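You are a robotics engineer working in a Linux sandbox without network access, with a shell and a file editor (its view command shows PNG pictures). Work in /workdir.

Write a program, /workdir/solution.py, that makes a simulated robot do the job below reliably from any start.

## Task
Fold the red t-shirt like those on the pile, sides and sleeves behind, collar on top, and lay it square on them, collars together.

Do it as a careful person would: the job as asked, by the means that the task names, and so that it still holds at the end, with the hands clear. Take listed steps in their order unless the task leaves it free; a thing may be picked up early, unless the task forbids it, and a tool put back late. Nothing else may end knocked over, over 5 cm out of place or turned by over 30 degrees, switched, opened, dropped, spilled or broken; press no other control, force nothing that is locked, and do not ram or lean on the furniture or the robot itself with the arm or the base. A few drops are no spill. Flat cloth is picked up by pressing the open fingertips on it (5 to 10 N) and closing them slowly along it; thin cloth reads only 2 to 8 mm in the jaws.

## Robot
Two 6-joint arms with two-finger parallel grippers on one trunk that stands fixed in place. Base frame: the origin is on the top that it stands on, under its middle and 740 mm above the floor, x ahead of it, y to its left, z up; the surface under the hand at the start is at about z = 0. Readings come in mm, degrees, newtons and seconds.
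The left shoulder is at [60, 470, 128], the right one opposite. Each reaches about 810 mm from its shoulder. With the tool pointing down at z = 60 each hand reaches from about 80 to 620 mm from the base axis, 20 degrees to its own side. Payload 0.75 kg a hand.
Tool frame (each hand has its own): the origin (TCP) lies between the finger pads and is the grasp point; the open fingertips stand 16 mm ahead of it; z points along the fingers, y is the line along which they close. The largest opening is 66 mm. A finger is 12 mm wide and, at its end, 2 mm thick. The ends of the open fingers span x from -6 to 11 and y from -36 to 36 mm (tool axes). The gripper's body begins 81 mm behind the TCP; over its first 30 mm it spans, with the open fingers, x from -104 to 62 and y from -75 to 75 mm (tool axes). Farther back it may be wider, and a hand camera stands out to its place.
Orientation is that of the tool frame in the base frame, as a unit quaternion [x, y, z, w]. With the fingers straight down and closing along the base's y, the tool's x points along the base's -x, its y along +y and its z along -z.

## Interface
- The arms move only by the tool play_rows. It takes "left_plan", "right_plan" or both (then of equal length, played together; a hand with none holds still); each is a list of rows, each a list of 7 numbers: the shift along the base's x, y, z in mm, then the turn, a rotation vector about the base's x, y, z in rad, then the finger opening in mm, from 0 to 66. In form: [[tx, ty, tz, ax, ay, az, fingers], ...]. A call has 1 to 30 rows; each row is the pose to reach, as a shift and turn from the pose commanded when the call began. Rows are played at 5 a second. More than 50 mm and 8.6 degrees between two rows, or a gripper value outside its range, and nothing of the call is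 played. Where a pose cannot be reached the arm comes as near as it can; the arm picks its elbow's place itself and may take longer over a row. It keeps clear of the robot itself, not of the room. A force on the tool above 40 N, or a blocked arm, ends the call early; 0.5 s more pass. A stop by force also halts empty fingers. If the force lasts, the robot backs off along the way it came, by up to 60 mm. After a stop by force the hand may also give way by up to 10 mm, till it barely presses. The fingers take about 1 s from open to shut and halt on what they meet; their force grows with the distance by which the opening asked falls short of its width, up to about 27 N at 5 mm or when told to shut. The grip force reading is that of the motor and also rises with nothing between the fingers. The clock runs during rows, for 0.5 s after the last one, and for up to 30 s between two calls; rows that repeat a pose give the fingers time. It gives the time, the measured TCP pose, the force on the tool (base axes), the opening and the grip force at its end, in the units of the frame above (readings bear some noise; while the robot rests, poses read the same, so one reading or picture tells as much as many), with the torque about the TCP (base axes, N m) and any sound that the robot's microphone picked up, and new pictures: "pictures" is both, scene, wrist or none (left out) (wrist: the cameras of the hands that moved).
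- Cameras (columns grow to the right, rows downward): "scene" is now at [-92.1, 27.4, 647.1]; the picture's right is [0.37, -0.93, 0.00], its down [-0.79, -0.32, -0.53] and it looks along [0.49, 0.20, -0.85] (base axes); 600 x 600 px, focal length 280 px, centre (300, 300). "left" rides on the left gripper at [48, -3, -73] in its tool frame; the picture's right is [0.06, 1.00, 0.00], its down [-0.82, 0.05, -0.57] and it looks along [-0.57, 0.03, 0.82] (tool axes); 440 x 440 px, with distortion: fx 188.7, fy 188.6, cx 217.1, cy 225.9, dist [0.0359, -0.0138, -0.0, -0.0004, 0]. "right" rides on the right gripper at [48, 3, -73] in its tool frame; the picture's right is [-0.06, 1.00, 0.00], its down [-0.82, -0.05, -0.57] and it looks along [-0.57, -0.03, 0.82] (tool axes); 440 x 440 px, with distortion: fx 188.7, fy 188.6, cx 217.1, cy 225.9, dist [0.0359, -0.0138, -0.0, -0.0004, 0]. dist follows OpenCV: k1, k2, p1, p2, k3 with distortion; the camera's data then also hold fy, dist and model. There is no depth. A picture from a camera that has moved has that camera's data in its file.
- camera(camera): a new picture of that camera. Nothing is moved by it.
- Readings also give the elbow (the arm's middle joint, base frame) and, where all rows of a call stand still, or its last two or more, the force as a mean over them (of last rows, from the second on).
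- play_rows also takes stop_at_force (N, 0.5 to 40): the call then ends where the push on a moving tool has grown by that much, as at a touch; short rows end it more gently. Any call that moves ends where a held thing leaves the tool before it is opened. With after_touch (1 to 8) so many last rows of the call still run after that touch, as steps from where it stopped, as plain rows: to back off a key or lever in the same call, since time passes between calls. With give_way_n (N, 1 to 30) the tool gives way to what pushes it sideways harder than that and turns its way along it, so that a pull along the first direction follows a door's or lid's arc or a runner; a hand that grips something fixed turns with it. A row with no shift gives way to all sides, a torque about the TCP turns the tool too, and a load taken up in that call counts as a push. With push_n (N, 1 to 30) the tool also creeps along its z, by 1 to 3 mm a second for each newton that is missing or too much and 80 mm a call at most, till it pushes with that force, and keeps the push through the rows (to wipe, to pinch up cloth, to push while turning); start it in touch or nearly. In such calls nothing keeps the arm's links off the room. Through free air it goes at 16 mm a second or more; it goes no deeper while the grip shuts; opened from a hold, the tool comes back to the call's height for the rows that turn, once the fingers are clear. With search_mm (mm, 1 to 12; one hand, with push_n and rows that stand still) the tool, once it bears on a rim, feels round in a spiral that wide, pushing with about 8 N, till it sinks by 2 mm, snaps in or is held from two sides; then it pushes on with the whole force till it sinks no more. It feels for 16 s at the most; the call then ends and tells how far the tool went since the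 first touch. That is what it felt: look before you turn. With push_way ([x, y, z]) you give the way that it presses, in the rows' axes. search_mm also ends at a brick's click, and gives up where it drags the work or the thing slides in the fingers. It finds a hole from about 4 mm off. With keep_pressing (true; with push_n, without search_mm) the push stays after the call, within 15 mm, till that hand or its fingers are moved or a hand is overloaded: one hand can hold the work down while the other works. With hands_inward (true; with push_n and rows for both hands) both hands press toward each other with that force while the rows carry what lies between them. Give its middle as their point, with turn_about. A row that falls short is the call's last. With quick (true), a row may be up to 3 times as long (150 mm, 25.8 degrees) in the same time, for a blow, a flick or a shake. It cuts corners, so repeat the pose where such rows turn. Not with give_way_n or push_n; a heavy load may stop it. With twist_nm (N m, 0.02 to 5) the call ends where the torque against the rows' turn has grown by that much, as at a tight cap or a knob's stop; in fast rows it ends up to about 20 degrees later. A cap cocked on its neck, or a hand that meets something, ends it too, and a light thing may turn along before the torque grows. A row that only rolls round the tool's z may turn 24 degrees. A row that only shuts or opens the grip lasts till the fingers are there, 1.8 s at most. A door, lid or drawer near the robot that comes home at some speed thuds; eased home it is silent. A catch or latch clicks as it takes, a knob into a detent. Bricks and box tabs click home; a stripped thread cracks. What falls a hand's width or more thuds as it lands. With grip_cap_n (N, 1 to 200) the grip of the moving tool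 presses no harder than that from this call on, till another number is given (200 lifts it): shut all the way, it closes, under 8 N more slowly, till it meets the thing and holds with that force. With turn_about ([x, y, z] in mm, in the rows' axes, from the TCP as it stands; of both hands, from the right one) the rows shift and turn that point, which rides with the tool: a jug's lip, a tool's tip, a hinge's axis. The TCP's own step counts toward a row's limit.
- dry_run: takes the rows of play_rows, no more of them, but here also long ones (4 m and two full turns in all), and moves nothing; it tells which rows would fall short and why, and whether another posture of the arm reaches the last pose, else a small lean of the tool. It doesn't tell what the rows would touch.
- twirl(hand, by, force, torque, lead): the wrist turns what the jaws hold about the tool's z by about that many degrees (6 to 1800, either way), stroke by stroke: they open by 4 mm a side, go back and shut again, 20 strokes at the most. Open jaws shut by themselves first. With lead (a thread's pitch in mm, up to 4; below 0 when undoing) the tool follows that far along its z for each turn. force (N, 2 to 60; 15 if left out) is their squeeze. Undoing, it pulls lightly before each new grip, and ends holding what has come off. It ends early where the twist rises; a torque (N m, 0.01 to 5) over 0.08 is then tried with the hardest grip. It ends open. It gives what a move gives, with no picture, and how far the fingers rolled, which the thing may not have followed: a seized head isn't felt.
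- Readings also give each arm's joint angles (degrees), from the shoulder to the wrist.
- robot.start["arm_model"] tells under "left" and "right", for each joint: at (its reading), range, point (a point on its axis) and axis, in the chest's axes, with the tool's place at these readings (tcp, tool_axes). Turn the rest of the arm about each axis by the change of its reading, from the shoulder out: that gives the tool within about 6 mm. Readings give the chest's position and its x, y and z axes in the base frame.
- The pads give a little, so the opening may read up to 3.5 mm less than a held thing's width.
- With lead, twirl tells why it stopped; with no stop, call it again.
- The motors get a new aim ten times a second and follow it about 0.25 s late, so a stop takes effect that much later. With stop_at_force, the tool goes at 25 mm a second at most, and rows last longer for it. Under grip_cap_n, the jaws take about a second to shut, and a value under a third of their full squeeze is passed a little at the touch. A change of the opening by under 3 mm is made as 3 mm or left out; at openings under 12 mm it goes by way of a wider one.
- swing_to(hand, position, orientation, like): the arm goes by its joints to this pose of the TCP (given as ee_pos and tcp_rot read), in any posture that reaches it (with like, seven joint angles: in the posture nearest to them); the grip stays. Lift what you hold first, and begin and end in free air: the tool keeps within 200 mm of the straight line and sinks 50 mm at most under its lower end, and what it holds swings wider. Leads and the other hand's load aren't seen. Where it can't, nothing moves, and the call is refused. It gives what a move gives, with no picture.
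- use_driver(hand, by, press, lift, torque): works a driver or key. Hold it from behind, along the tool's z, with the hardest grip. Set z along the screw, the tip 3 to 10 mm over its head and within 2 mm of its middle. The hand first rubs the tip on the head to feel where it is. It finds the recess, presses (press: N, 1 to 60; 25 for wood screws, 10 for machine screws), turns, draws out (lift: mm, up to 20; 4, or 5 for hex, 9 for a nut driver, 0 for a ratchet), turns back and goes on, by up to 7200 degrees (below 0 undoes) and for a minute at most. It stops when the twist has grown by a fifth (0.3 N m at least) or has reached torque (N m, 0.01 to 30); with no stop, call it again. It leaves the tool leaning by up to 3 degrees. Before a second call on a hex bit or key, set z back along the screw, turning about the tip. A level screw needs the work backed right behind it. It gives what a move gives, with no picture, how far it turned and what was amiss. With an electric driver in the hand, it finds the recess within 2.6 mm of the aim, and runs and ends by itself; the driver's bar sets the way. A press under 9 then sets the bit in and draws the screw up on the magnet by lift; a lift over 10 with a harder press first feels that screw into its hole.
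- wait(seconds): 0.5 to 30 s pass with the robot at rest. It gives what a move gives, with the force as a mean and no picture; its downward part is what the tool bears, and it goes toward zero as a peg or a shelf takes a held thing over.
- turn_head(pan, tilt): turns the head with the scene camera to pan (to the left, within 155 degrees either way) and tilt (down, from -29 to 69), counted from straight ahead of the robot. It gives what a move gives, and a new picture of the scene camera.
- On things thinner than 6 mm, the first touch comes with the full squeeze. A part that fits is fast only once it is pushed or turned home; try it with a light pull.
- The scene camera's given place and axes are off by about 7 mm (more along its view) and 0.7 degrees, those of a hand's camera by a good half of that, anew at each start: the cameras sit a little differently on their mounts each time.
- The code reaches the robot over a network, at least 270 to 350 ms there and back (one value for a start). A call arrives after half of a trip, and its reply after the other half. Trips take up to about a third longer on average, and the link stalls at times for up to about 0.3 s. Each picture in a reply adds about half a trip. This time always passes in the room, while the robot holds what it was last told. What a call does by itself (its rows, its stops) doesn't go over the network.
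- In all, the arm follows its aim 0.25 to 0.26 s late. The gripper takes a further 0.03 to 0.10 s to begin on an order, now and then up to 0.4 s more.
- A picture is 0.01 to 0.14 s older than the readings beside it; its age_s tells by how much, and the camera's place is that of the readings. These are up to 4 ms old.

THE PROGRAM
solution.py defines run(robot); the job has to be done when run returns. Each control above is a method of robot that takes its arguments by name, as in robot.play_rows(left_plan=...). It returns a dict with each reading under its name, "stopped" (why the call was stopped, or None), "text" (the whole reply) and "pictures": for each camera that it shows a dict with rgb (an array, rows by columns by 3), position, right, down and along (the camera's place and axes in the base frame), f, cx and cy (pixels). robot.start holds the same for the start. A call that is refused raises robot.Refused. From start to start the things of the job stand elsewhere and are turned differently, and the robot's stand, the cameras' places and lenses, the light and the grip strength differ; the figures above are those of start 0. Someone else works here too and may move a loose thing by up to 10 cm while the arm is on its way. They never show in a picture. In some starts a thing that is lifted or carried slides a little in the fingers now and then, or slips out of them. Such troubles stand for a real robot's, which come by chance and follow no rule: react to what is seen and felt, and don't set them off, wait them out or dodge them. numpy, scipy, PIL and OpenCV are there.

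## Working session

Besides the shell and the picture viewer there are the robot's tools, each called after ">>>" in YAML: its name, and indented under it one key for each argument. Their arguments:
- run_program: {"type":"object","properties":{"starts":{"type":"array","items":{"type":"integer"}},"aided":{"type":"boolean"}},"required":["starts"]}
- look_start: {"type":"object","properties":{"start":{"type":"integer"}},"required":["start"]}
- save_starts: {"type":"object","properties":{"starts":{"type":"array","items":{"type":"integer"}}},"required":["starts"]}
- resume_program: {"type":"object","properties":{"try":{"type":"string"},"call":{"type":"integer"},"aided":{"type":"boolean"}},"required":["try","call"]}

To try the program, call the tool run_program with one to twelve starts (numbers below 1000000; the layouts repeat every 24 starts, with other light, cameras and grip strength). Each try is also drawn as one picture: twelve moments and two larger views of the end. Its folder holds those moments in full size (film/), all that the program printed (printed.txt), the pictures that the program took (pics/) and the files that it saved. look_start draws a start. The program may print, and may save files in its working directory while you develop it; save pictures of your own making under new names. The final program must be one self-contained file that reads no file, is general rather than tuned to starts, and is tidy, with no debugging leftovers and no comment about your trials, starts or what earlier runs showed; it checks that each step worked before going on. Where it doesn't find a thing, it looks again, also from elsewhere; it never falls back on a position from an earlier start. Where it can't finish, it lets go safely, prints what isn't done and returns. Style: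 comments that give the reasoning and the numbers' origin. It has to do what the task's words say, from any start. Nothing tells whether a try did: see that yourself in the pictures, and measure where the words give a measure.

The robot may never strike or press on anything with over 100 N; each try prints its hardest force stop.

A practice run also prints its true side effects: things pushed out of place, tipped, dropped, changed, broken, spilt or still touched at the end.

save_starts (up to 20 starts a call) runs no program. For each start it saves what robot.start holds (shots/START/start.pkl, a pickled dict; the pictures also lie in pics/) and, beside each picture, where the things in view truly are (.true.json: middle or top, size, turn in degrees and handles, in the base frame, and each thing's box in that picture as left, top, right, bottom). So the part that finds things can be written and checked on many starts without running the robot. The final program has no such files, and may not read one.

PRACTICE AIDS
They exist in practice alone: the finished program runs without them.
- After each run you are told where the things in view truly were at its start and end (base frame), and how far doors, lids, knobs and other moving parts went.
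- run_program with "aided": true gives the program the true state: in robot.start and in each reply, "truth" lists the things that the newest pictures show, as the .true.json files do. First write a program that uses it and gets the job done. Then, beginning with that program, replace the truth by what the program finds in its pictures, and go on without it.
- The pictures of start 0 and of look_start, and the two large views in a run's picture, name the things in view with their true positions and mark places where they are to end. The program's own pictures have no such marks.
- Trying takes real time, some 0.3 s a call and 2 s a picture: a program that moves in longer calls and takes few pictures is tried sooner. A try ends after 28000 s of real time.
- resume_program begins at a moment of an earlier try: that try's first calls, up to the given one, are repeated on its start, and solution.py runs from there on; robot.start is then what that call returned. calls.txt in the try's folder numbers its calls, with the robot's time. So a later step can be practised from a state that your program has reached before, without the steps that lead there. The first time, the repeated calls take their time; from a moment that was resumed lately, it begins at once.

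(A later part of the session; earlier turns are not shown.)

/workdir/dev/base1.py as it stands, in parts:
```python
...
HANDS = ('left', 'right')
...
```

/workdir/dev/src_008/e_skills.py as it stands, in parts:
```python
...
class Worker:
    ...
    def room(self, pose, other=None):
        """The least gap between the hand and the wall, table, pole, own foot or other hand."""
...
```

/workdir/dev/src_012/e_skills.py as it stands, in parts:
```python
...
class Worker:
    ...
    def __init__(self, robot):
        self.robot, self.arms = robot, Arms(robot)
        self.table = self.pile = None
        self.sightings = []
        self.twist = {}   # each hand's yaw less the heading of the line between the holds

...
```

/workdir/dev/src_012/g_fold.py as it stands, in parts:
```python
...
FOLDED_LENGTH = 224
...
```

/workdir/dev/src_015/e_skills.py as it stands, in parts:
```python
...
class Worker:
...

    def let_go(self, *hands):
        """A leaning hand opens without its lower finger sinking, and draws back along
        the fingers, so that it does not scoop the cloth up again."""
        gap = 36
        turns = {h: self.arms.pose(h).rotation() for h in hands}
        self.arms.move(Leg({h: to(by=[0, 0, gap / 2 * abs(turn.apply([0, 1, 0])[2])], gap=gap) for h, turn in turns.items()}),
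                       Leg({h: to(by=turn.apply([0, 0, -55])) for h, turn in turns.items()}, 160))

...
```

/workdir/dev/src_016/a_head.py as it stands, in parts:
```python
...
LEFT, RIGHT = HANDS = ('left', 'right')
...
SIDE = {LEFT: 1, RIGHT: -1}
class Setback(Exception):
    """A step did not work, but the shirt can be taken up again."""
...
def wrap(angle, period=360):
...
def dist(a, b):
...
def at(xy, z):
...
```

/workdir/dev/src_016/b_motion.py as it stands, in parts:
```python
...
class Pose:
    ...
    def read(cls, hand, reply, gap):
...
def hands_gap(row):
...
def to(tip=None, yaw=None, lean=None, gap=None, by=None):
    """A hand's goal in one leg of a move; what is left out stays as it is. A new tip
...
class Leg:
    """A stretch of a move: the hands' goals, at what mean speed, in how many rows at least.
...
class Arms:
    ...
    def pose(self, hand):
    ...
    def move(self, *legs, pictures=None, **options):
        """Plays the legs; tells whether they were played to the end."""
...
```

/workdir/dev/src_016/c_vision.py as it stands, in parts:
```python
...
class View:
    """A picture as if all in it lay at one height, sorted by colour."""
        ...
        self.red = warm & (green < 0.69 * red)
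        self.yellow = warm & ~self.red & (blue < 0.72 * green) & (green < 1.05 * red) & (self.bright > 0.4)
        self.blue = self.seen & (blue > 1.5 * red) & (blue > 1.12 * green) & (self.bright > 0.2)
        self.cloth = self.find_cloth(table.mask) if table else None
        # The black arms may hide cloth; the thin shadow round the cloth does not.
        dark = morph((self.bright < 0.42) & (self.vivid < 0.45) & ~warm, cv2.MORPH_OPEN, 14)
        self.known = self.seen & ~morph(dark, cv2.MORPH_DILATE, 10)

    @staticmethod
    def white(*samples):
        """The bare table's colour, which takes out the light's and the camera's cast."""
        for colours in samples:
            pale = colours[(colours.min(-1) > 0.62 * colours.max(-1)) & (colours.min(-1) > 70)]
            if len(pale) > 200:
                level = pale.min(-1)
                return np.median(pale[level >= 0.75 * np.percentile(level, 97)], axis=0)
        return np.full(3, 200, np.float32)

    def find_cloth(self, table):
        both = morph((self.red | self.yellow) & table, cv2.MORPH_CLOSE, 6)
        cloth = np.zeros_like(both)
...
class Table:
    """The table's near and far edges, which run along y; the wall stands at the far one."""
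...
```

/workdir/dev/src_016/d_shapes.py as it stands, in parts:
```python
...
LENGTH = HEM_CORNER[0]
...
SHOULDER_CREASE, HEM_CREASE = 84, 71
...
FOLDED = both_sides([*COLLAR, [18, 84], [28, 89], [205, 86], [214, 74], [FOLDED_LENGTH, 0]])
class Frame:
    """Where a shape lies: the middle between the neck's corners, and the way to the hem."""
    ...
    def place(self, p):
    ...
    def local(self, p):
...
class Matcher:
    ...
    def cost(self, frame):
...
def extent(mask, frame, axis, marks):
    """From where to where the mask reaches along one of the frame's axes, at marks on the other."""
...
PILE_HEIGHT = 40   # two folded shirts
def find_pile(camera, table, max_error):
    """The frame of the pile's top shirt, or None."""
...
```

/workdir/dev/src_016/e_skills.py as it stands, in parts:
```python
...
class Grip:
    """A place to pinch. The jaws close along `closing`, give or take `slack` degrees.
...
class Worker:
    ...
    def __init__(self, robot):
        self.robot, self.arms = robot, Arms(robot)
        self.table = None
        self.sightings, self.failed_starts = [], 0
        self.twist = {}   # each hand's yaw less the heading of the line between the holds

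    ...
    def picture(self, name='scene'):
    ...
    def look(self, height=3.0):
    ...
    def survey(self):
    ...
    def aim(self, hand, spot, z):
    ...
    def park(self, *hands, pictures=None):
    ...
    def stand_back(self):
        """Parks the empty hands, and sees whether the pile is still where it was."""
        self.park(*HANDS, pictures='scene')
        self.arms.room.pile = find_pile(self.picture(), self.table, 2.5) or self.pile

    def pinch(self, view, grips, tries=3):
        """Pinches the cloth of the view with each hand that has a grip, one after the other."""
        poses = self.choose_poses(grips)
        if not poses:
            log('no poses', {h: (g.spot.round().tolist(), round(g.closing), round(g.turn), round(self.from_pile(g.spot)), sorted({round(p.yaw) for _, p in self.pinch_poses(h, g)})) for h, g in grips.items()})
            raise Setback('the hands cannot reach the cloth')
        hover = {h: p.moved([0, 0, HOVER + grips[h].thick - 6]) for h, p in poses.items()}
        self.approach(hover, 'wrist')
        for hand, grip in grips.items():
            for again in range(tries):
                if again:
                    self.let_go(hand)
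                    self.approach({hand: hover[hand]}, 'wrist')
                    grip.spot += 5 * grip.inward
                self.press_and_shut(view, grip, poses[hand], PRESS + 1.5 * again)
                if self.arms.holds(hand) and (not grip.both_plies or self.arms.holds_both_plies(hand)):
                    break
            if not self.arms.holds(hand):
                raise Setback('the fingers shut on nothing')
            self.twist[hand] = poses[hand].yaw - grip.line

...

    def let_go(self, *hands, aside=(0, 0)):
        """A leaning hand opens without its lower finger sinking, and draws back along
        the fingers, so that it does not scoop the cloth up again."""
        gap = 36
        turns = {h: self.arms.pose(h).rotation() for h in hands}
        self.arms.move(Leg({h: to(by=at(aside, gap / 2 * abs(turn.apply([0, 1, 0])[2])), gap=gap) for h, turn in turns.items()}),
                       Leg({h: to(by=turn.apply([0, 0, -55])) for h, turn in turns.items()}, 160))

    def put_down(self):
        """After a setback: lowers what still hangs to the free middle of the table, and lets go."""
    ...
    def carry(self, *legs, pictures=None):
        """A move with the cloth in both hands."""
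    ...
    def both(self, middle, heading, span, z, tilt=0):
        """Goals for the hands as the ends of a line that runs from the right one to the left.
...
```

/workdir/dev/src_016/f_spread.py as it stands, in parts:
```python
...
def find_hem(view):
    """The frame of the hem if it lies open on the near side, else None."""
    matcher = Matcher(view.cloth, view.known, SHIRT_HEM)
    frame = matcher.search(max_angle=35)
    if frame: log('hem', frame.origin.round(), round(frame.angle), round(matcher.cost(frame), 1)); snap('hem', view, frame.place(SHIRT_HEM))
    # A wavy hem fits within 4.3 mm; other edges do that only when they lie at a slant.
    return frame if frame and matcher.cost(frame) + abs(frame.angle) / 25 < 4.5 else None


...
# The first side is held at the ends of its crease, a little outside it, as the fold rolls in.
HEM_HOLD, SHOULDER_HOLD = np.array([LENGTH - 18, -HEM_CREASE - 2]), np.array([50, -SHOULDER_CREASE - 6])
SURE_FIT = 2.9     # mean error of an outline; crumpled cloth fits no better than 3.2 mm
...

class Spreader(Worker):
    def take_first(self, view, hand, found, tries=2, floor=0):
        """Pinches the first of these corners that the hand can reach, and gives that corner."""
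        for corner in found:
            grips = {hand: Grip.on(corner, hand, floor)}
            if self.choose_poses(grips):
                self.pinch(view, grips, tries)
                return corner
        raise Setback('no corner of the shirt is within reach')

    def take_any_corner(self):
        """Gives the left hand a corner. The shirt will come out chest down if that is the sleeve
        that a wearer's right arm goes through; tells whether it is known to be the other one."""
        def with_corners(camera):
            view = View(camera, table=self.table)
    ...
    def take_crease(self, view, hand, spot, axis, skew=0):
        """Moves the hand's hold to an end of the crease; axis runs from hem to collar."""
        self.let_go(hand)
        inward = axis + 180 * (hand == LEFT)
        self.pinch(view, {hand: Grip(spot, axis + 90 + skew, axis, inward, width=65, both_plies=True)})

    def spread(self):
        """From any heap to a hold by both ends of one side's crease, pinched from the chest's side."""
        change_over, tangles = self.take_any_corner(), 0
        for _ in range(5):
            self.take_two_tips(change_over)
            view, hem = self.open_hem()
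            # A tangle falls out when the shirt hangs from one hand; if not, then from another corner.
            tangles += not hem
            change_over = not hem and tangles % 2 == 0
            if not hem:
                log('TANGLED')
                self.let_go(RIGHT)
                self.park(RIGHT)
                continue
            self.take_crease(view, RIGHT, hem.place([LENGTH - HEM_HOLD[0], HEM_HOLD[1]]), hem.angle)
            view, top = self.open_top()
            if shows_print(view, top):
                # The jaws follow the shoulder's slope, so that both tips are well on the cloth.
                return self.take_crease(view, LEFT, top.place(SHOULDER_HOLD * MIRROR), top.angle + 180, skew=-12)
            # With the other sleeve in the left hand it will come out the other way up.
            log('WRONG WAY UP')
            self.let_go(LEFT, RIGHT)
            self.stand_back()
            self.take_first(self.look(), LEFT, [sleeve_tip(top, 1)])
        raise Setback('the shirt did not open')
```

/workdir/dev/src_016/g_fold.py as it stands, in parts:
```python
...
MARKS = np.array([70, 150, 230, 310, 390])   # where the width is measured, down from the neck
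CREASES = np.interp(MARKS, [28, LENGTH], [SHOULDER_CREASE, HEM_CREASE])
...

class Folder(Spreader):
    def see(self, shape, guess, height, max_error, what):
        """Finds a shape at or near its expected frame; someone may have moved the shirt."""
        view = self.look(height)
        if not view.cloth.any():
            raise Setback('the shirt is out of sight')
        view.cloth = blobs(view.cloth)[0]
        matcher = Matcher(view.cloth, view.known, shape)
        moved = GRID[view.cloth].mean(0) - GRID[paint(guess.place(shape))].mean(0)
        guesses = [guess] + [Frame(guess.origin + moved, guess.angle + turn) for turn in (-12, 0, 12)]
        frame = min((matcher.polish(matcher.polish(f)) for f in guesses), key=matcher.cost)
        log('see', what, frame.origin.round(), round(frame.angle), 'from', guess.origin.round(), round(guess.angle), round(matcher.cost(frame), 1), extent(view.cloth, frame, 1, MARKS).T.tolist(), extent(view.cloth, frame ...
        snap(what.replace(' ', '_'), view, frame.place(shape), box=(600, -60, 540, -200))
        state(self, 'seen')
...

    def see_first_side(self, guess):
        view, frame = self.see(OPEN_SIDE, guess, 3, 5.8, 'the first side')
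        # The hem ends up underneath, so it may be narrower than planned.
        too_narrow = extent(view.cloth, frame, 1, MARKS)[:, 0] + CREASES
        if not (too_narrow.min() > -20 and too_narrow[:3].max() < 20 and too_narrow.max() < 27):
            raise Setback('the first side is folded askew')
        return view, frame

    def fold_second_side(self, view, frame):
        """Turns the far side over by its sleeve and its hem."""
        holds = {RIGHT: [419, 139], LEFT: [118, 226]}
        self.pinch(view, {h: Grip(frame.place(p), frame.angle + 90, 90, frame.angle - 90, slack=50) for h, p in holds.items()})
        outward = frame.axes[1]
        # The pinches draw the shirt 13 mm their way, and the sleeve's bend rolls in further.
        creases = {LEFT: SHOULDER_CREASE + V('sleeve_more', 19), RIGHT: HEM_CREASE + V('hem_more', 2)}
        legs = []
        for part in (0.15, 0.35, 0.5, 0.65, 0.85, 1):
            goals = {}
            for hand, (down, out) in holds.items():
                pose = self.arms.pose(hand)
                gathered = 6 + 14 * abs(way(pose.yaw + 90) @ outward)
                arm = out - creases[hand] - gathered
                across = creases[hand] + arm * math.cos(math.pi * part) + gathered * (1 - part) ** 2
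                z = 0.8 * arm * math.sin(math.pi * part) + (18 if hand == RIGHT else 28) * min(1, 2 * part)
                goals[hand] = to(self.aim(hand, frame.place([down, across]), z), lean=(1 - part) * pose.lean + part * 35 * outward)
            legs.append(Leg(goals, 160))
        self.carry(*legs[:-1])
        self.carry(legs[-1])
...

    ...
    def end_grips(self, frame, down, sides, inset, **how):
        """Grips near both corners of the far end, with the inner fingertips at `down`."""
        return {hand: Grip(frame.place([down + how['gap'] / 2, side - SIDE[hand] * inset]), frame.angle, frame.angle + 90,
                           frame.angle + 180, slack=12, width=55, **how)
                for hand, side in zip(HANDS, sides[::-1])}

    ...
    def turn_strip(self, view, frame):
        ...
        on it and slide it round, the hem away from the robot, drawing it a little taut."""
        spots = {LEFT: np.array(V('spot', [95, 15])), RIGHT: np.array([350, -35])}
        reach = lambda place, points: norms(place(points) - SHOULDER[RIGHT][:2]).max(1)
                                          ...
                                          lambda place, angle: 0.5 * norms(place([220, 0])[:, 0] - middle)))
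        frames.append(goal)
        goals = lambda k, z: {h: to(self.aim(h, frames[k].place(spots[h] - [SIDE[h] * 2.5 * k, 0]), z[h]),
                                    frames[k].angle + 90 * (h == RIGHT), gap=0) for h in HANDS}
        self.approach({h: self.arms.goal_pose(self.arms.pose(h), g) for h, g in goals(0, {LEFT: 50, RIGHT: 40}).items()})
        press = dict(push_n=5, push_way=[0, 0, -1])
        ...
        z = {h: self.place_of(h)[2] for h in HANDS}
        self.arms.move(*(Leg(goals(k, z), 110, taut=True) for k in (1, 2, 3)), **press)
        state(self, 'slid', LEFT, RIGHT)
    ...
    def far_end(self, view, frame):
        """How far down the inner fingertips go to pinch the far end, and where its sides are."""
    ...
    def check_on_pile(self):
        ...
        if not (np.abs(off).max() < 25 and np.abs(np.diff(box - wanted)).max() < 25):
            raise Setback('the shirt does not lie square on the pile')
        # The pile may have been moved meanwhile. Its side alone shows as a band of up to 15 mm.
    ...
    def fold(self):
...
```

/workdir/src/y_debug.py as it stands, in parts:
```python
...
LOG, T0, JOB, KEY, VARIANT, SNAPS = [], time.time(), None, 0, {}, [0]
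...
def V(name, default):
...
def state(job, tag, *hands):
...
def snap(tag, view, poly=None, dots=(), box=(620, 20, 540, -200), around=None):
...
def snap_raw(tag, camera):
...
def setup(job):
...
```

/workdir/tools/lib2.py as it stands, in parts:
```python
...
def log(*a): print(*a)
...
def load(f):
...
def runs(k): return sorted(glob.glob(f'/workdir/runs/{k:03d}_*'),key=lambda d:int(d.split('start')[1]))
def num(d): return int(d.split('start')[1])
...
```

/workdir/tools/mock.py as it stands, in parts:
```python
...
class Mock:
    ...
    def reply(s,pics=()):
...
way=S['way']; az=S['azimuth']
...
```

View /workdir/out/a.png

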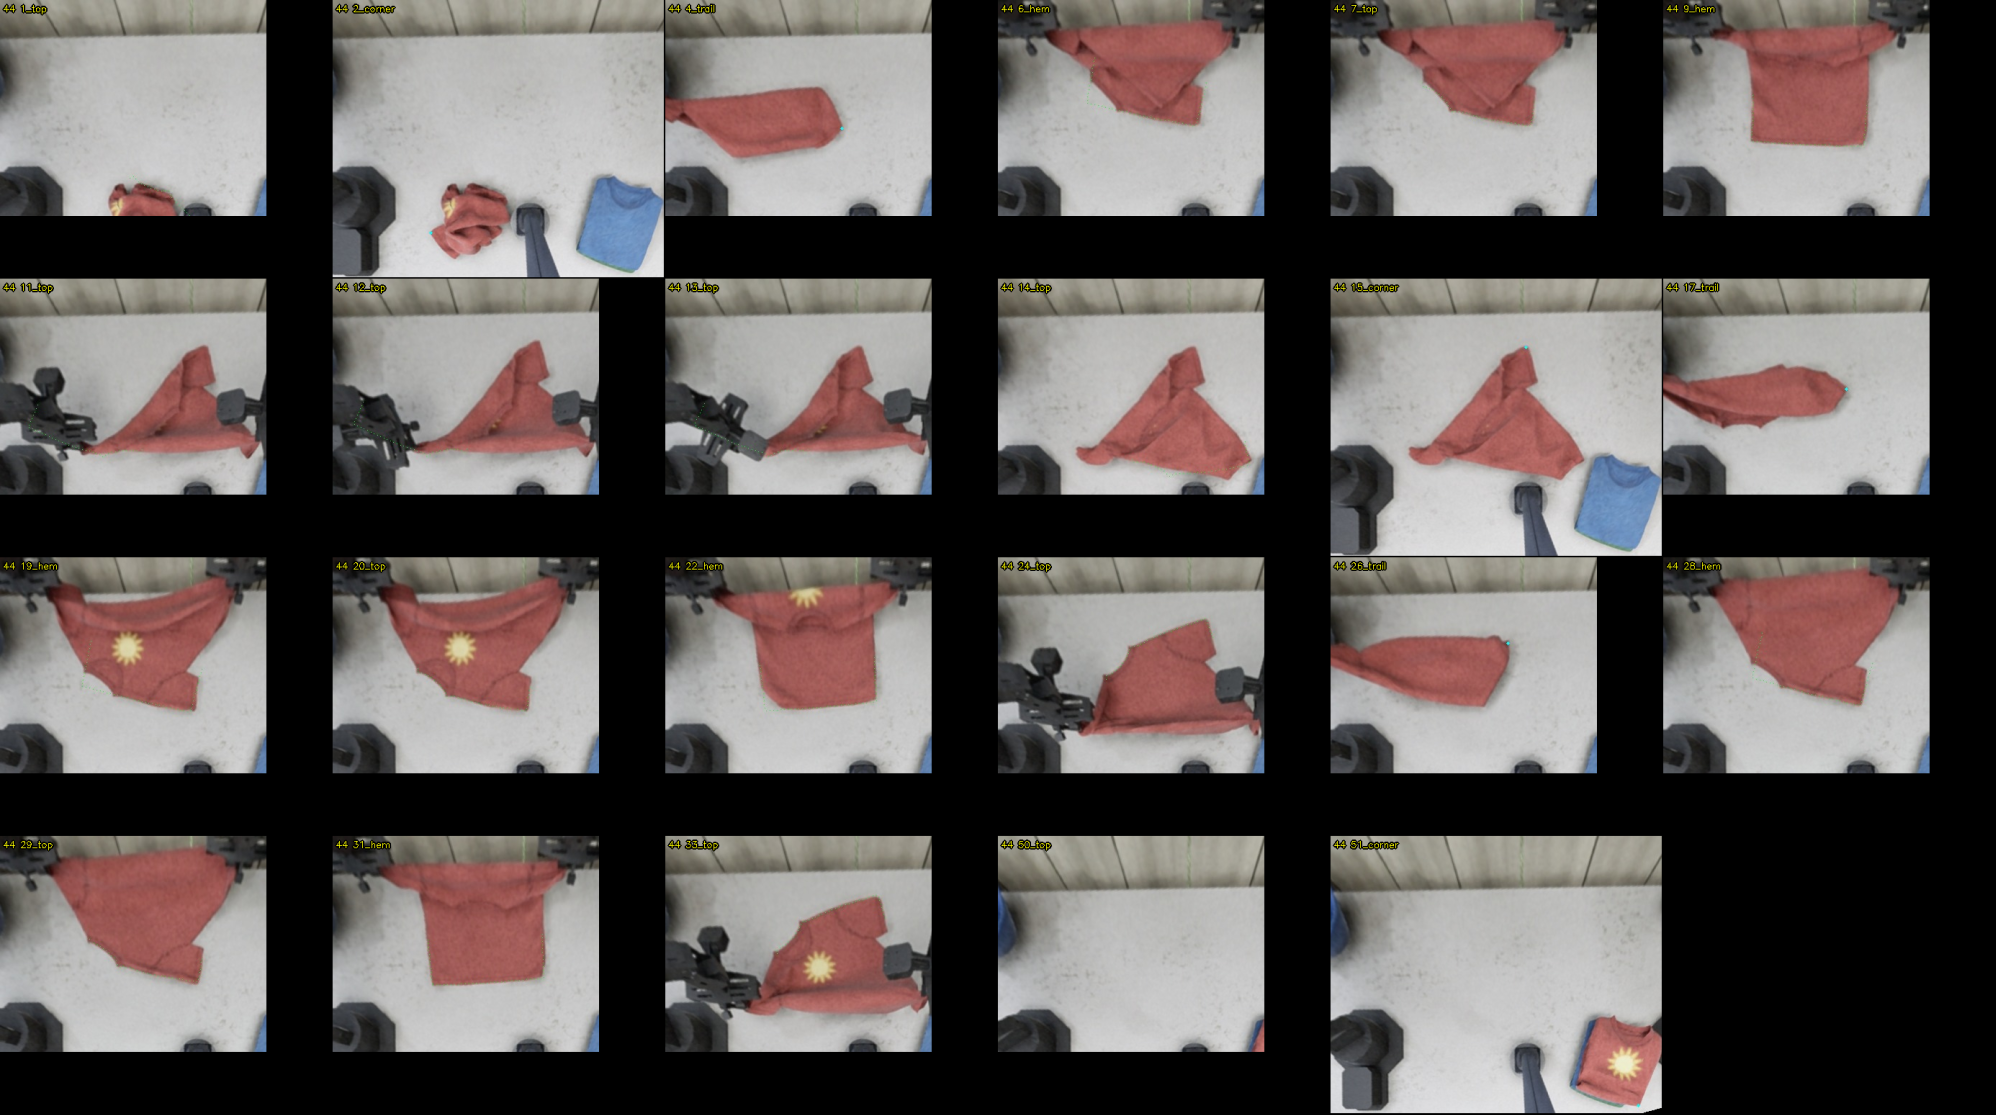

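```bash
cd /workdir; python3 - <<'E'
import re
def sub(f,a,b,n=1):
    s=open(f).read(); assert s.count(a)>=1,(f,a); open(f,'w').write(s.replace(a,b,n))
e,f,g='src/e_skills.py','src/f_spread.py','src/g_fold.py'
sub(e,"grip.spot += 5 * grip.inward","grip.spot += 7 * grip.inward")
sub(f,"""    return frame if frame and matcher.cost(frame) + abs(frame.angle) / 25 < 4.5 else None""",
"""    return frame if frame and abs(frame.angle) < 35 and matcher.cost(frame) + abs(frame.angle) / 25 < 4.5 else None""")
sub(f,"np.array([50, -SHOULDER_CREASE - 6])","np.array([50, -SHOULDER_CREASE - 2])")
sub(f,"""class Spreader(Worker):
""","""class Spreader(Worker):
    def __init__(self, robot):
        super().__init__(robot)
        self.failed_starts = 0
        self.crease_error = {h: np.zeros(2) for h in HANDS}   # where a hand's pinch comes out, from its aim

""")
sub(e,"self.sightings, self.failed_starts = [], 0","self.sightings = []")
sub(f,"self.take_crease(view, RIGHT, hem.place([LENGTH - HEM_HOLD[0], HEM_HOLD[1]]), hem.angle)",
      "self.take_crease(view, RIGHT, hem.place([LENGTH - HEM_HOLD[0], HEM_HOLD[1]]), hem.angle)")
sub(f,"""        self.pinch(view, {hand: Grip(spot, axis + 90 + skew, axis, inward, width=65, both_plies=True)})""",
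"""        spot = spot - self.crease_error[hand] * way(axis + 90)
        self.pinch(view, {hand: Grip(spot, axis + 90 + skew, axis, inward, width=65, both_plies=True)})""")
sub(f,"self.crease_error = {h: np.zeros(2) for h in HANDS}   # where a hand's pinch comes out, from its aim",
      "self.crease_error = {LEFT: 0, RIGHT: 0}   # how far inside its aim each hand's end of the crease came out")
sub(g,"""        # The hem ends up underneath, so it may be narrower than planned.
        too_narrow = extent(view.cloth, frame, 1, MARKS)[:, 0] + CREASES
        if not (too_narrow.min() > -20 and too_narrow[:3].max() < 20 and too_narrow.max() < 27):
            raise Setback('the first side is folded askew')
""","""        # The lower half ends up underneath, where its width matters less.
        too_narrow = self.first_side_error(view, frame)
        if not (np.abs(too_narrow[:2]).max() < 21 and np.abs(too_narrow).max() < 30):
            # A tilted hand gathers more cloth on one side, and will do so again.
            for hand, error in zip(HANDS, np.nan_to_num(too_narrow[[0, -1]])):
                self.crease_error[hand] = np.clip(self.crease_error[hand] + error / 2, -10, 10)
            raise Setback('the first side is folded askew')
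""")
sub(g,"""    def see_first_side(self, guess):""","""    @staticmethod
    def first_side_error(view, frame):
        return extent(view.cloth, frame, 1, MARKS)[:, 0] + CREASES

    def see_first_side(self, guess):""")
sub(g,"""        creases = {LEFT: SHOULDER_CREASE + V('sleeve_more', 19), RIGHT: HEM_CREASE + V('hem_more', 2)}
""","""        # A first side that is too wide is made up for in part, so that the collar stays near the middle.
        too_wide = max(0, -self.first_side_error(view, frame)[:2].mean())
        creases = {LEFT: SHOULDER_CREASE + V('sleeve_more', 22) - 0.7 * too_wide, RIGHT: HEM_CREASE + V('hem_more', 2)}
""")
sub(g,"""                           frame.angle + 180, slack=12, width=55, **how)""","""                           frame.angle + 180 + 45 * SIDE[hand], slack=12, width=55, **how)""")
sub(g,"""        frames.append(goal)
        goals = lambda k, z: {h: to(self.aim(h, frames[k].place(spots[h] - [SIDE[h] * 2.5 * k, 0]), z[h]),
                                    frames[k].angle + 90 * (h == RIGHT), gap=0) for h in HANDS}
""","""        # The chest lags behind the layers on it. A swing too far and back evens that out.
        pivot = goal.place(spots[RIGHT])
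        for swing in V('swing', (3, -2.5)):
            turned = Frame(pivot, goal.angle + swing)
            frames.append(Frame(turned.place(-spots[RIGHT]), turned.angle))
        goals = lambda k, z: {h: to(self.aim(h, frames[k].place(spots[h] - [SIDE[h] * 2.5 * min(k, 3), 0]), z[h]),
                                    frames[k].angle + 90 * (h == RIGHT), gap=0) for h in HANDS}
""")
sub(g,"self.arms.move(*(Leg(goals(k, z), 110, taut=True) for k in (1, 2, 3)), **press)",
      "self.arms.move(*(Leg(goals(k, z), 110, rows=3, taut=True) for k in range(1, len(frames))), **press)")
sub(g,"spots = {LEFT: np.array(V('spot', [95, 15])), RIGHT","spots = {LEFT: np.array(V('spot', [95, 15])), RIGHT")
E
sed -n '/def put_on_pile/,/def check_on_pile/p' src/g_fold.py | head -5; cat tools/mock.py | head -80
```

```text
    def put_on_pile(self, view, frame):
        """Lifted by its fold and laid down toward the robot, the shirt turns over."""
        final = wrap(self.pile.angle + 180) + 90
        ends = extent(view.cloth, frame, 0, [-53, 53]).mean(0)
        middle = extent(view.cloth, frame, 1, [60, 110, 160]).mean()
import sys,os,json,pickle,numpy as np,cv2,math,time
from scipy.spatial.transform import Rotation as Rot
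D='/tmp/mock'+os.environ.get('SLOT',''); os.makedirs(D,exist_ok=True); os.chdir(D)
if os.path.exists('log.txt'): os.remove('log.txt')
S={}; exec(compile(open('/workdir/solution.py').read(),'/workdir/solution.py','exec'),S)
B={}; exec(open('/workdir/dev/base1.py').read(),B)
FAR=float(sys.argv[1]) if len(sys.argv)>1 else 620
PILE=[float(x) for x in sys.argv[2:5]] or [150,-180,10]
G=S['GRID']; paint=S['paint']; Frame=S['Frame']
scene=json.load(open('/workdir/runs/007_start9/pics/001_scene.json'))
def load(f):
    c=json.load(open(f+'.json')); c['rgb']=cv2.imread(f+'.png')[:,:,::-1].copy(); return c
T9=S['Table'](S['View'](load('/workdir/runs/007_start9/pics/001_scene')))
def mask(n,dx=0,dy=0):
    m=S['View'](load(f'/workdir/runs/007_start9/pics/{n}_scene'),3,T9).cloth
    return np.roll(m,(-dx//2,-dy//2),(0,1))
ROOM=S['Room'](); ROOM.wall=FAR; ROOM.pile=Frame(np.array(PILE[:2])+108*S['way'](PILE[2]),PILE[2]+180)
class Mock:
    class Refused(Exception): pass
    def __init__(s):
        st=pickle.load(open('/workdir/shots/9/start.pkl','rb')); s.wcam={h:st['pictures'][h] for h in('left','right')}
        s.p={h:np.array(st[h+'_ee_pos']) for h in s.wcam}; s.R={h:Rot.from_quat(st[h+'_tcp_rot']) for h in s.wcam}
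        s.rel={h:{k:s.R[h].inv().apply(np.array(s.wcam[h][k])-(s.p[h] if k=='position' else 0)) for k in('position','right','down','along')} for h in s.wcam}
        s.g={h:66 for h in s.wcam}; s.t=0; s.cloth=mask('001'); s.sun=None; s.start=s.reply(['scene'])
    def render(s,cam):
        tex=np.full(G.shape[:2]+(3,),200,np.uint8); tex[G[...,0]>FAR]=(150,140,120); tex[G[...,0]<FAR-750]=(160,100,100)
        tex[s.cloth]=(150,55,55)
        if s.sun is not None: tex[np.linalg.norm(G-s.sun,axis=-1)<35]=(210,180,80)
        n=600 if 'dist' not in cam or cam['dist'] is None else 440
        u,v=np.meshgrid(np.arange(n),np.arange(n)); x=(u-cam['cx'])/cam['f']; y=(v-cam['cy'])/cam['f']
        d=np.array(cam['along'])+x[...,None]*np.array(cam['right'])+y[...,None]*np.array(cam['down']); p=np.array(cam['position'])
        def lay(tex,z,border):
            P=p+d*((z-p[2])/np.minimum(d[...,2],-1e-3))[...,None]; c=np.clip(S['to_cell'](P),-99,9999).astype(np.float32)
            return cv2.remap(tex,c[...,0],c[...,1],cv2.INTER_LINEAR,borderValue=border)
        im=lay(tex,3,(150,140,120))
        f=Frame(np.array(PILE[:2])+108*S['way'](PILE[2]),PILE[2]+180)
        if p[2]>45: im[lay(paint(f.place(S['FOLDED'])).astype(np.uint8),40,0)>0]=(60,100,180)
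        if p[2]>65 and getattr(s,'top',None) is not None: im[lay(s.top.astype(np.uint8),58,0)>0]=(150,55,55)
        return dict(cam,rgb=im)
    def reply(s,pics=()):
        r=dict(time_s=s.t,stopped=None,text='',pictures={})
        for h in s.p:
            r.update({h+'_ee_pos':s.p[h].tolist(),h+'_tcp_rot':s.R[h].as_quat().tolist(),h+'_grip_width':s.g[h] or 3.5,h+'_force':[0,0,0],h+'_finger_force':0})
        for n in pics:
            cam=scene if n=='scene' else dict(s.wcam[n],**{k:s.R[n].apply(v)+(s.p[n] if k=='position' else 0) for k,v in s.rel[n].items()})
            r['pictures'][n]=s.render(cam)
        return r
    def turn_head(s,pan,tilt): s.t+=1.5; return s.reply(['scene'])
    def camera(s,camera): return s.reply([camera])
    def wait(s,seconds): s.t+=seconds; return s.reply()
    def play_rows(s,left_plan=None,right_plan=None,pictures=None,quick=False,**kw):
        plans={h:p for h,p in(('left',left_plan),('right',right_plan)) if p}
        if 'stop_at_force' in kw: plans={h:p[:2] for h,p in plans.items()}
        p0=dict(s.p);R0=dict(s.R); n=len(next(iter(plans.values()))); assert 1<=n<=30
        k=3 if quick else 1; worst={}
        def note(key,val):
            if key not in worst or val<worst[key][0]: worst[key]=(val,i,{h:s.p[h].round().tolist() for h in plans})
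        for i in range(n):
            for h,pl in plans.items():
                p=p0[h]+pl[i][:3]; R=Rot.from_rotvec(pl[i][3:6])*R0[h]
                assert np.linalg.norm(p-s.p[h])<=50*k and np.degrees((R*s.R[h].inv()).magnitude())<=8.6*k,(h,i,p,s.p[h])
                s.p[h],s.R[h],s.g[h]=p,R,pl[i][6]; assert 0<=pl[i][6]<=66
                q=B['ik'](h,p,R)
                if q is None: note(h+' UNREACHABLE',-1)
                else:
                    if q[4]<12: note(h+' wrist near straight',q[4])
                    if q[4]>122 or abs(q[5])>172 or abs(q[3])>80 or not -100<q[1]<68 or q[2]>172: note(h+' joints %s'%q.round(),-1)
            r=s.reply(); P={h:S['Pose'].read(h,r,0) for h in s.p}
            for h in plans:
                room=P[h].margins(P[h].lean[None],ROOM)[1][0]
                if room<10: note(h+' room',round(room))
            if S['hands_gap'](P)<17: note('hands',round(S['hands_gap'](P)))
        for key,v in list(worst.items())[:4]: S['log']('   !!',key,v)
        if n>=29: S['log']('   .. rows',n)
        s.t+=n/5+0.9
        return s.reply({None:[],'scene':['scene'],'wrist':list(plans),'both':['scene',*plans]}[pictures])
m=Mock(); st=S['state']; N=[0]
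way=S['way']; az=S['azimuth']
if os.environ.get('FORCE'): S['FORCE']=eval(os.environ['FORCE'])
def state(job,tag,*hands):
```

```bash
cd /workdir; python3 - <<'E'
def sub(f,a,b,n=1):
    s=open(f).read(); assert s.count(a)>=1,(f,a); open(f,'w').write(s.replace(a,b,n))
e,f,g='src/e_skills.py','src/f_spread.py','src/g_fold.py'
s=open(g).read()
a=s.index("    def put_on_pile"); b=s.index("    def check_on_pile")
s=s[:a]+'''    def target(self):
        """Where to lay the shirt: on the pile, less what an earlier laying has missed it by."""
        middle = np.array([FOLDED_LENGTH / 2, 0])
        turned = Frame(self.pile.place(middle - self.landing_error[:2]), self.pile.angle - self.landing_error[2])
        return Frame(turned.place(-middle), turned.angle)

    def put_on_pile(self, view, frame):
        """Lifted by its fold and laid down toward the robot, the shirt turns over."""
        final = lambda: wrap(self.target().angle + 180) + 90
        ends = extent(view.cloth, frame, 0, [-53, 53]).mean(0)
        middle = extent(view.cloth, frame, 1, [60, 110, 160]).mean()
        down, sides = self.far_end(view, frame)
        self.pinch(view, self.end_grips(frame, down, sides, 21, gap=44, thick=24, heading=final()))
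        span, across, hang = self.span() + 4, sides.mean(), down - ends[0]
        # The collar lands a little too far and is drawn flat, till the middles match.
        last = down - ends.mean() + FOLDED_LENGTH / 2 + V('further', 10)
        first = last - hang - V('drag', 6)
        here = lambda back, z: self.both(frame.place([down - back, across]), frame.angle + 90, span, z)
        over = lambda part, z, tilt=0: self.both(self.target().place([first + part * (last - first), middle - across]), final(),
                                                 span, PILE_HEIGHT + z, tilt)
        self.carry(Leg(here(15, 70), 120), Leg(here(90, hang + 20), 160), Leg(here(90, hang + 105), 160),
                   Leg(over(0, hang + 65), 150, taut=True, ease=True), Leg(over(0, hang + 35), 60), pictures='scene')
        state(self, 'lifted', LEFT, RIGHT)
        snap_raw('lifted', self.picture())
        pile = find_pile(self.picture(), self.table, 3.5)
        if pile: log('pile now', self.pile.local(pile.origin).round(), round(wrap(pile.angle - self.pile.angle)))
        if pile and dist(pile.origin, self.pile.origin) > 15:   # someone has moved it meanwhile
            self.arms.room.pile = pile
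            self.carry(Leg(over(0, hang + 35), 80, taut=True, ease=True))
        self.carry(Leg(over(0, hang + 5), 60), Leg(over(0.3, 0.82 * hang, 10), 110),
                   Leg(over(0.62, 0.56 * hang, 25), 130), Leg(over(0.85, 0.34 * hang, 35), 130))
        self.carry(Leg(over(0.96, 38, 35), 100), Leg(over(1, V('final_z', 18), 35), 60), pictures='scene')
        state(self, 'placed %.0f %.0f' % (hang, last), LEFT, RIGHT)
        snap('held', self.look(PILE_HEIGHT + 21), self.pile.place(FOLDED), around=self.pile.place([108, 0]))
        log('leans', [self.arms.pose(h).lean.round() for h in HANDS], round(hands_gap({h: self.arms.pose(h) for h in HANDS})))
        self.let_go(LEFT, RIGHT)

'''+s[b:]
open(g,'w').write(s)
sub(g,"""class Folder(Spreader):
""","""class Folder(Spreader):
    def __init__(self, robot):
        super().__init__(robot)
        self.landing_error = np.zeros(3)   # down, across and turn, in the pile's frame

""")
sub(g,"""            raise Setback('the shirt does not lie square on the pile')""","""            # Part of a miss is chance; the part that the arms' own errors make will come again.
            self.landing_error += 0.6 * np.clip([*off.mean(0), wrap(frame.angle - self.pile.angle)], [-20, -20, -8], [20, 20, 8])
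            raise Setback('the shirt does not lie square on the pile')""")
sub(e,"def let_go(self, *hands, aside=(0, 0)):","def let_go(self, *hands):")
sub(e,"to(by=at(aside, gap / 2 * abs(turn.apply([0, 1, 0])[2])), gap=gap)","to(by=[0, 0, gap / 2 * abs(turn.apply([0, 1, 0])[2])], gap=gap)")
E
cat > /tmp/t.py <<'E'
import re
exec(open('/workdir/tools/lib2.py').read())
for k in (15,16):
  for d in runs(k):
    fs=sorted(glob.glob(d+'/pics/*_scene.json')); T=Table(View(load(fs[1][:-5]))); p0=find_pile(load(fs[2][:-5]),T,5)
    ls=sorted(glob.glob(d+'/snap_*_rawlifted.jpg'))
    if not ls: continue
    im=cv2.imread(ls[0]).astype(float)
    f=min(fs,key=lambda f:np.abs(cv2.imread(f[:-5]+'.png')[90:480,110:520]-im).mean())
    out=[]
    for thr in (2.5,3.5,4.5,6):
        p=find_pile(load(f[:-5]),T,thr)
        if p: out=[thr,p0.local(p.origin).round(),round(wrap(p.angle-p0.angle))]; break
    print(k,num(d),out)
E
python3 /tmp/t.py
```

```text
15 3 [2.5, array([3., 1.]), 0]
15 6 [2.5, array([  5., -14.]), 7]
15 8 [2.5, array([3., 1.]), -1]
15 11 [3.5, array([-0.,  2.]), -1]
15 12 [2.5, array([1., 0.]), 0]
15 15 [2.5, array([2., 3.]), -1]
15 16 [3.5, array([-0.,  0.]), 0]
15 19 [4.5, array([224.,   0.]), -180]
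15 22 [2.5, array([1., 0.]), 0]
15 25 [3.5, array([224.,   2.]), -179]
16 24 [2.5, array([-0.,  1.]), 0]
16 29 [2.5, array([-0.,  2.]), -1]
16 31 [2.5, array([ 1., -1.]), 0]
16 33 [3.5, array([-0.,  2.]), -1]
16 34 [2.5, array([-0.,  1.]), -1]
16 35 [2.5, array([0., 1.]), 0]
16 38 [2.5, array([-0., -0.]), 1]
16 41 [2.5, array([-0.,  0.]), 0]
16 42 [2.5, array([1., 0.]), 0]
16 44 [2.5, array([ 1., -2.]), 1]
```

```bash
cd /workdir; python3 - <<'E'
def sub(f,a,b,n=1):
    s=open(f).read(); assert s.count(a)>=1,(f,a); open(f,'w').write(s.replace(a,b,n))
e,f,g='src/e_skills.py','src/f_spread.py','src/g_fold.py'
sub(e,'''        """Parks the empty hands, and sees whether the pile is still where it was."""
        self.park(*HANDS, pictures='scene')
        self.arms.room.pile = find_pile(self.picture(), self.table, 2.5) or self.pile
''','''        """Parks the empty hands, and sees whether the pile is still where it was."""
        self.park(*HANDS, pictures='scene')
        self.arms.room.pile = self.pile_now(2.5)

    def pile_now(self, max_error):
        """With its collar hidden the pile fits either way round, so a large turn is not believed."""
        pile = find_pile(self.picture(), self.table, max_error)
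        return pile if pile and not (self.pile and abs(wrap(pile.angle - self.pile.angle)) > 60) else self.pile
''')
sub(g,'''        pile = find_pile(self.picture(), self.table, 3.5)
        if pile: log('pile now', self.pile.local(pile.origin).round(), round(wrap(pile.angle - self.pile.angle)))
        if pile and dist(pile.origin, self.pile.origin) > 15:   # someone has moved it meanwhile
''','''        pile = self.pile_now(3.5)
        log('pile now', self.pile.local(pile.origin).round(), round(wrap(pile.angle - self.pile.angle)))
        if dist(pile.origin, self.pile.origin) > 20:   # someone has moved it meanwhile
''')
open('src/z_exp.py','w').write('''

MAX_ATTEMPTS, HARD_STOP = 5, 235


def run(robot):
    job = Folder(robot)
    setup(job)
    job.survey()
    try:
        for attempt in range(MAX_ATTEMPTS):
            key = KEY + attempt
            VARIANT.update(swing=[(3, -2.5), (5, -3.5)][key % 2])
            VARIANT.update(globals().get('FORCE', {}))
            log('ATTEMPT', attempt, VARIANT)
            try:
                job.fold()
                log('DONE'); print('done', job.arms.reply['time_s'], attempt, end='; ')
                return
            except Setback as why:
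                log('SETBACK', why)
                print(why, round(job.arms.reply['time_s']), end='; ')
                if 'FINAL' in VARIANT or any('final size' in l for l in LOG): return
                job.put_down()
    except TimeoutError:
        print('time')
''')
E
sed -i 's/^ORDER = .*/ORDER = [1, 3, 6, 8, 11, 12, 13, 14, 16, 17, 19, 21]/' src/y_debug.py; tools/build.sh; cat tools/mockall.py; python3 tools/mockall.py 1 13 19 21 | tail -30
```

```text
built
import subprocess,os,json,glob,sys
from concurrent.futures import ThreadPoolExecutor
W={13:520,20:520,2:570,4:570,9:570,12:570,16:570,0:670,3:670,11:670,17:670,21:670}
def truth_of(n):
    T={}
    for m in [k for k in map(int,os.listdir('/workdir/shots')) if k%24==n%24]:
        for g in glob.glob(f'/workdir/shots/{m}/pics/*.true.json'):
            for t in json.load(open(g))['things']: T[t['name']]=t
    return T
def one(n):
    t=truth_of(n).get('folded blue t-shirt') or truth_of(n).get('folded green t-shirt')
    if not t:
        import re,math
        for f in sorted(glob.glob('/workdir/runs/01*_start%d/log.txt'%n)):
            m=re.search(r'pile \[\s*(\S+)\s+(\S+)\s*\] (\S+)',open(f).read())
            if m: x,y,a=map(float,m.groups()); t=dict(centre=[round(x+108*math.cos(math.radians(a))),round(y+108*math.sin(math.radians(a)))],yaw=a+90)
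    if not t: return '== %d none'%n
    a=(t['yaw']+180)%180-90
    o=subprocess.run(['python3','/workdir/tools/mock.py',str(W.get(n,620)),str(t['centre'][0]),str(t['centre'][1]),str(a)],capture_output=True,text=True,env=dict(os.environ,SLOT=str(n),OMP_NUM_THREADS='1'))
    L=[l[:170] for l in o.stdout.split('\n') if any(k in l for k in ('!!','leans','no poses','SETBACK in'))or 'SETBACK' in l and 'chest' not in l]
    return '== %d %s %s %s\n'%(n,W.get(n,620),t['centre'][:2],a)+'\n'.join(L)+o.stderr[-400:]
for r in ThreadPoolExecutor(2).map(one,[int(a) for a in sys.argv[1:]] or range(24)): print(r,flush=True)
== 1 620 [118.0, -197.0] 11.0
113.1 #43 leans [(72, [1.0, -31.0]), (72, [-3.0, 16.0])] 36
136.9 #52 leans [array([ -2., -20.]), array([33., 14.])] 31
== 13 520 [63, -195] -18.0
112.3 #43 leans [(64, [-13.0, -36.0]), (52, [6.0, 2.0])] 22
136.5 #52 leans [array([ -7., -10.]), array([35., -7.])] 24
== 19 620 [56, -186] -18.0
113.7 #43 leans [(-84, [30.0, -24.0]), (84, [6.0, 30.0])] 27
137.1 #52 leans [array([-12.,  -6.]), array([36., -3.])] 32
== 21 670 [208.0, -114.0] 2.0
116.1 #43 leans [(70, [18.0, -22.0]), (64, [30.0, 13.0])] 27
140.3 #52 leans [array([ 16., -22.]), array([35., 25.])] 32
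```

```bash
cd /workdir; rm -rf dev/src_017; cp -r src dev/src_017
```

```text
(no output)
```

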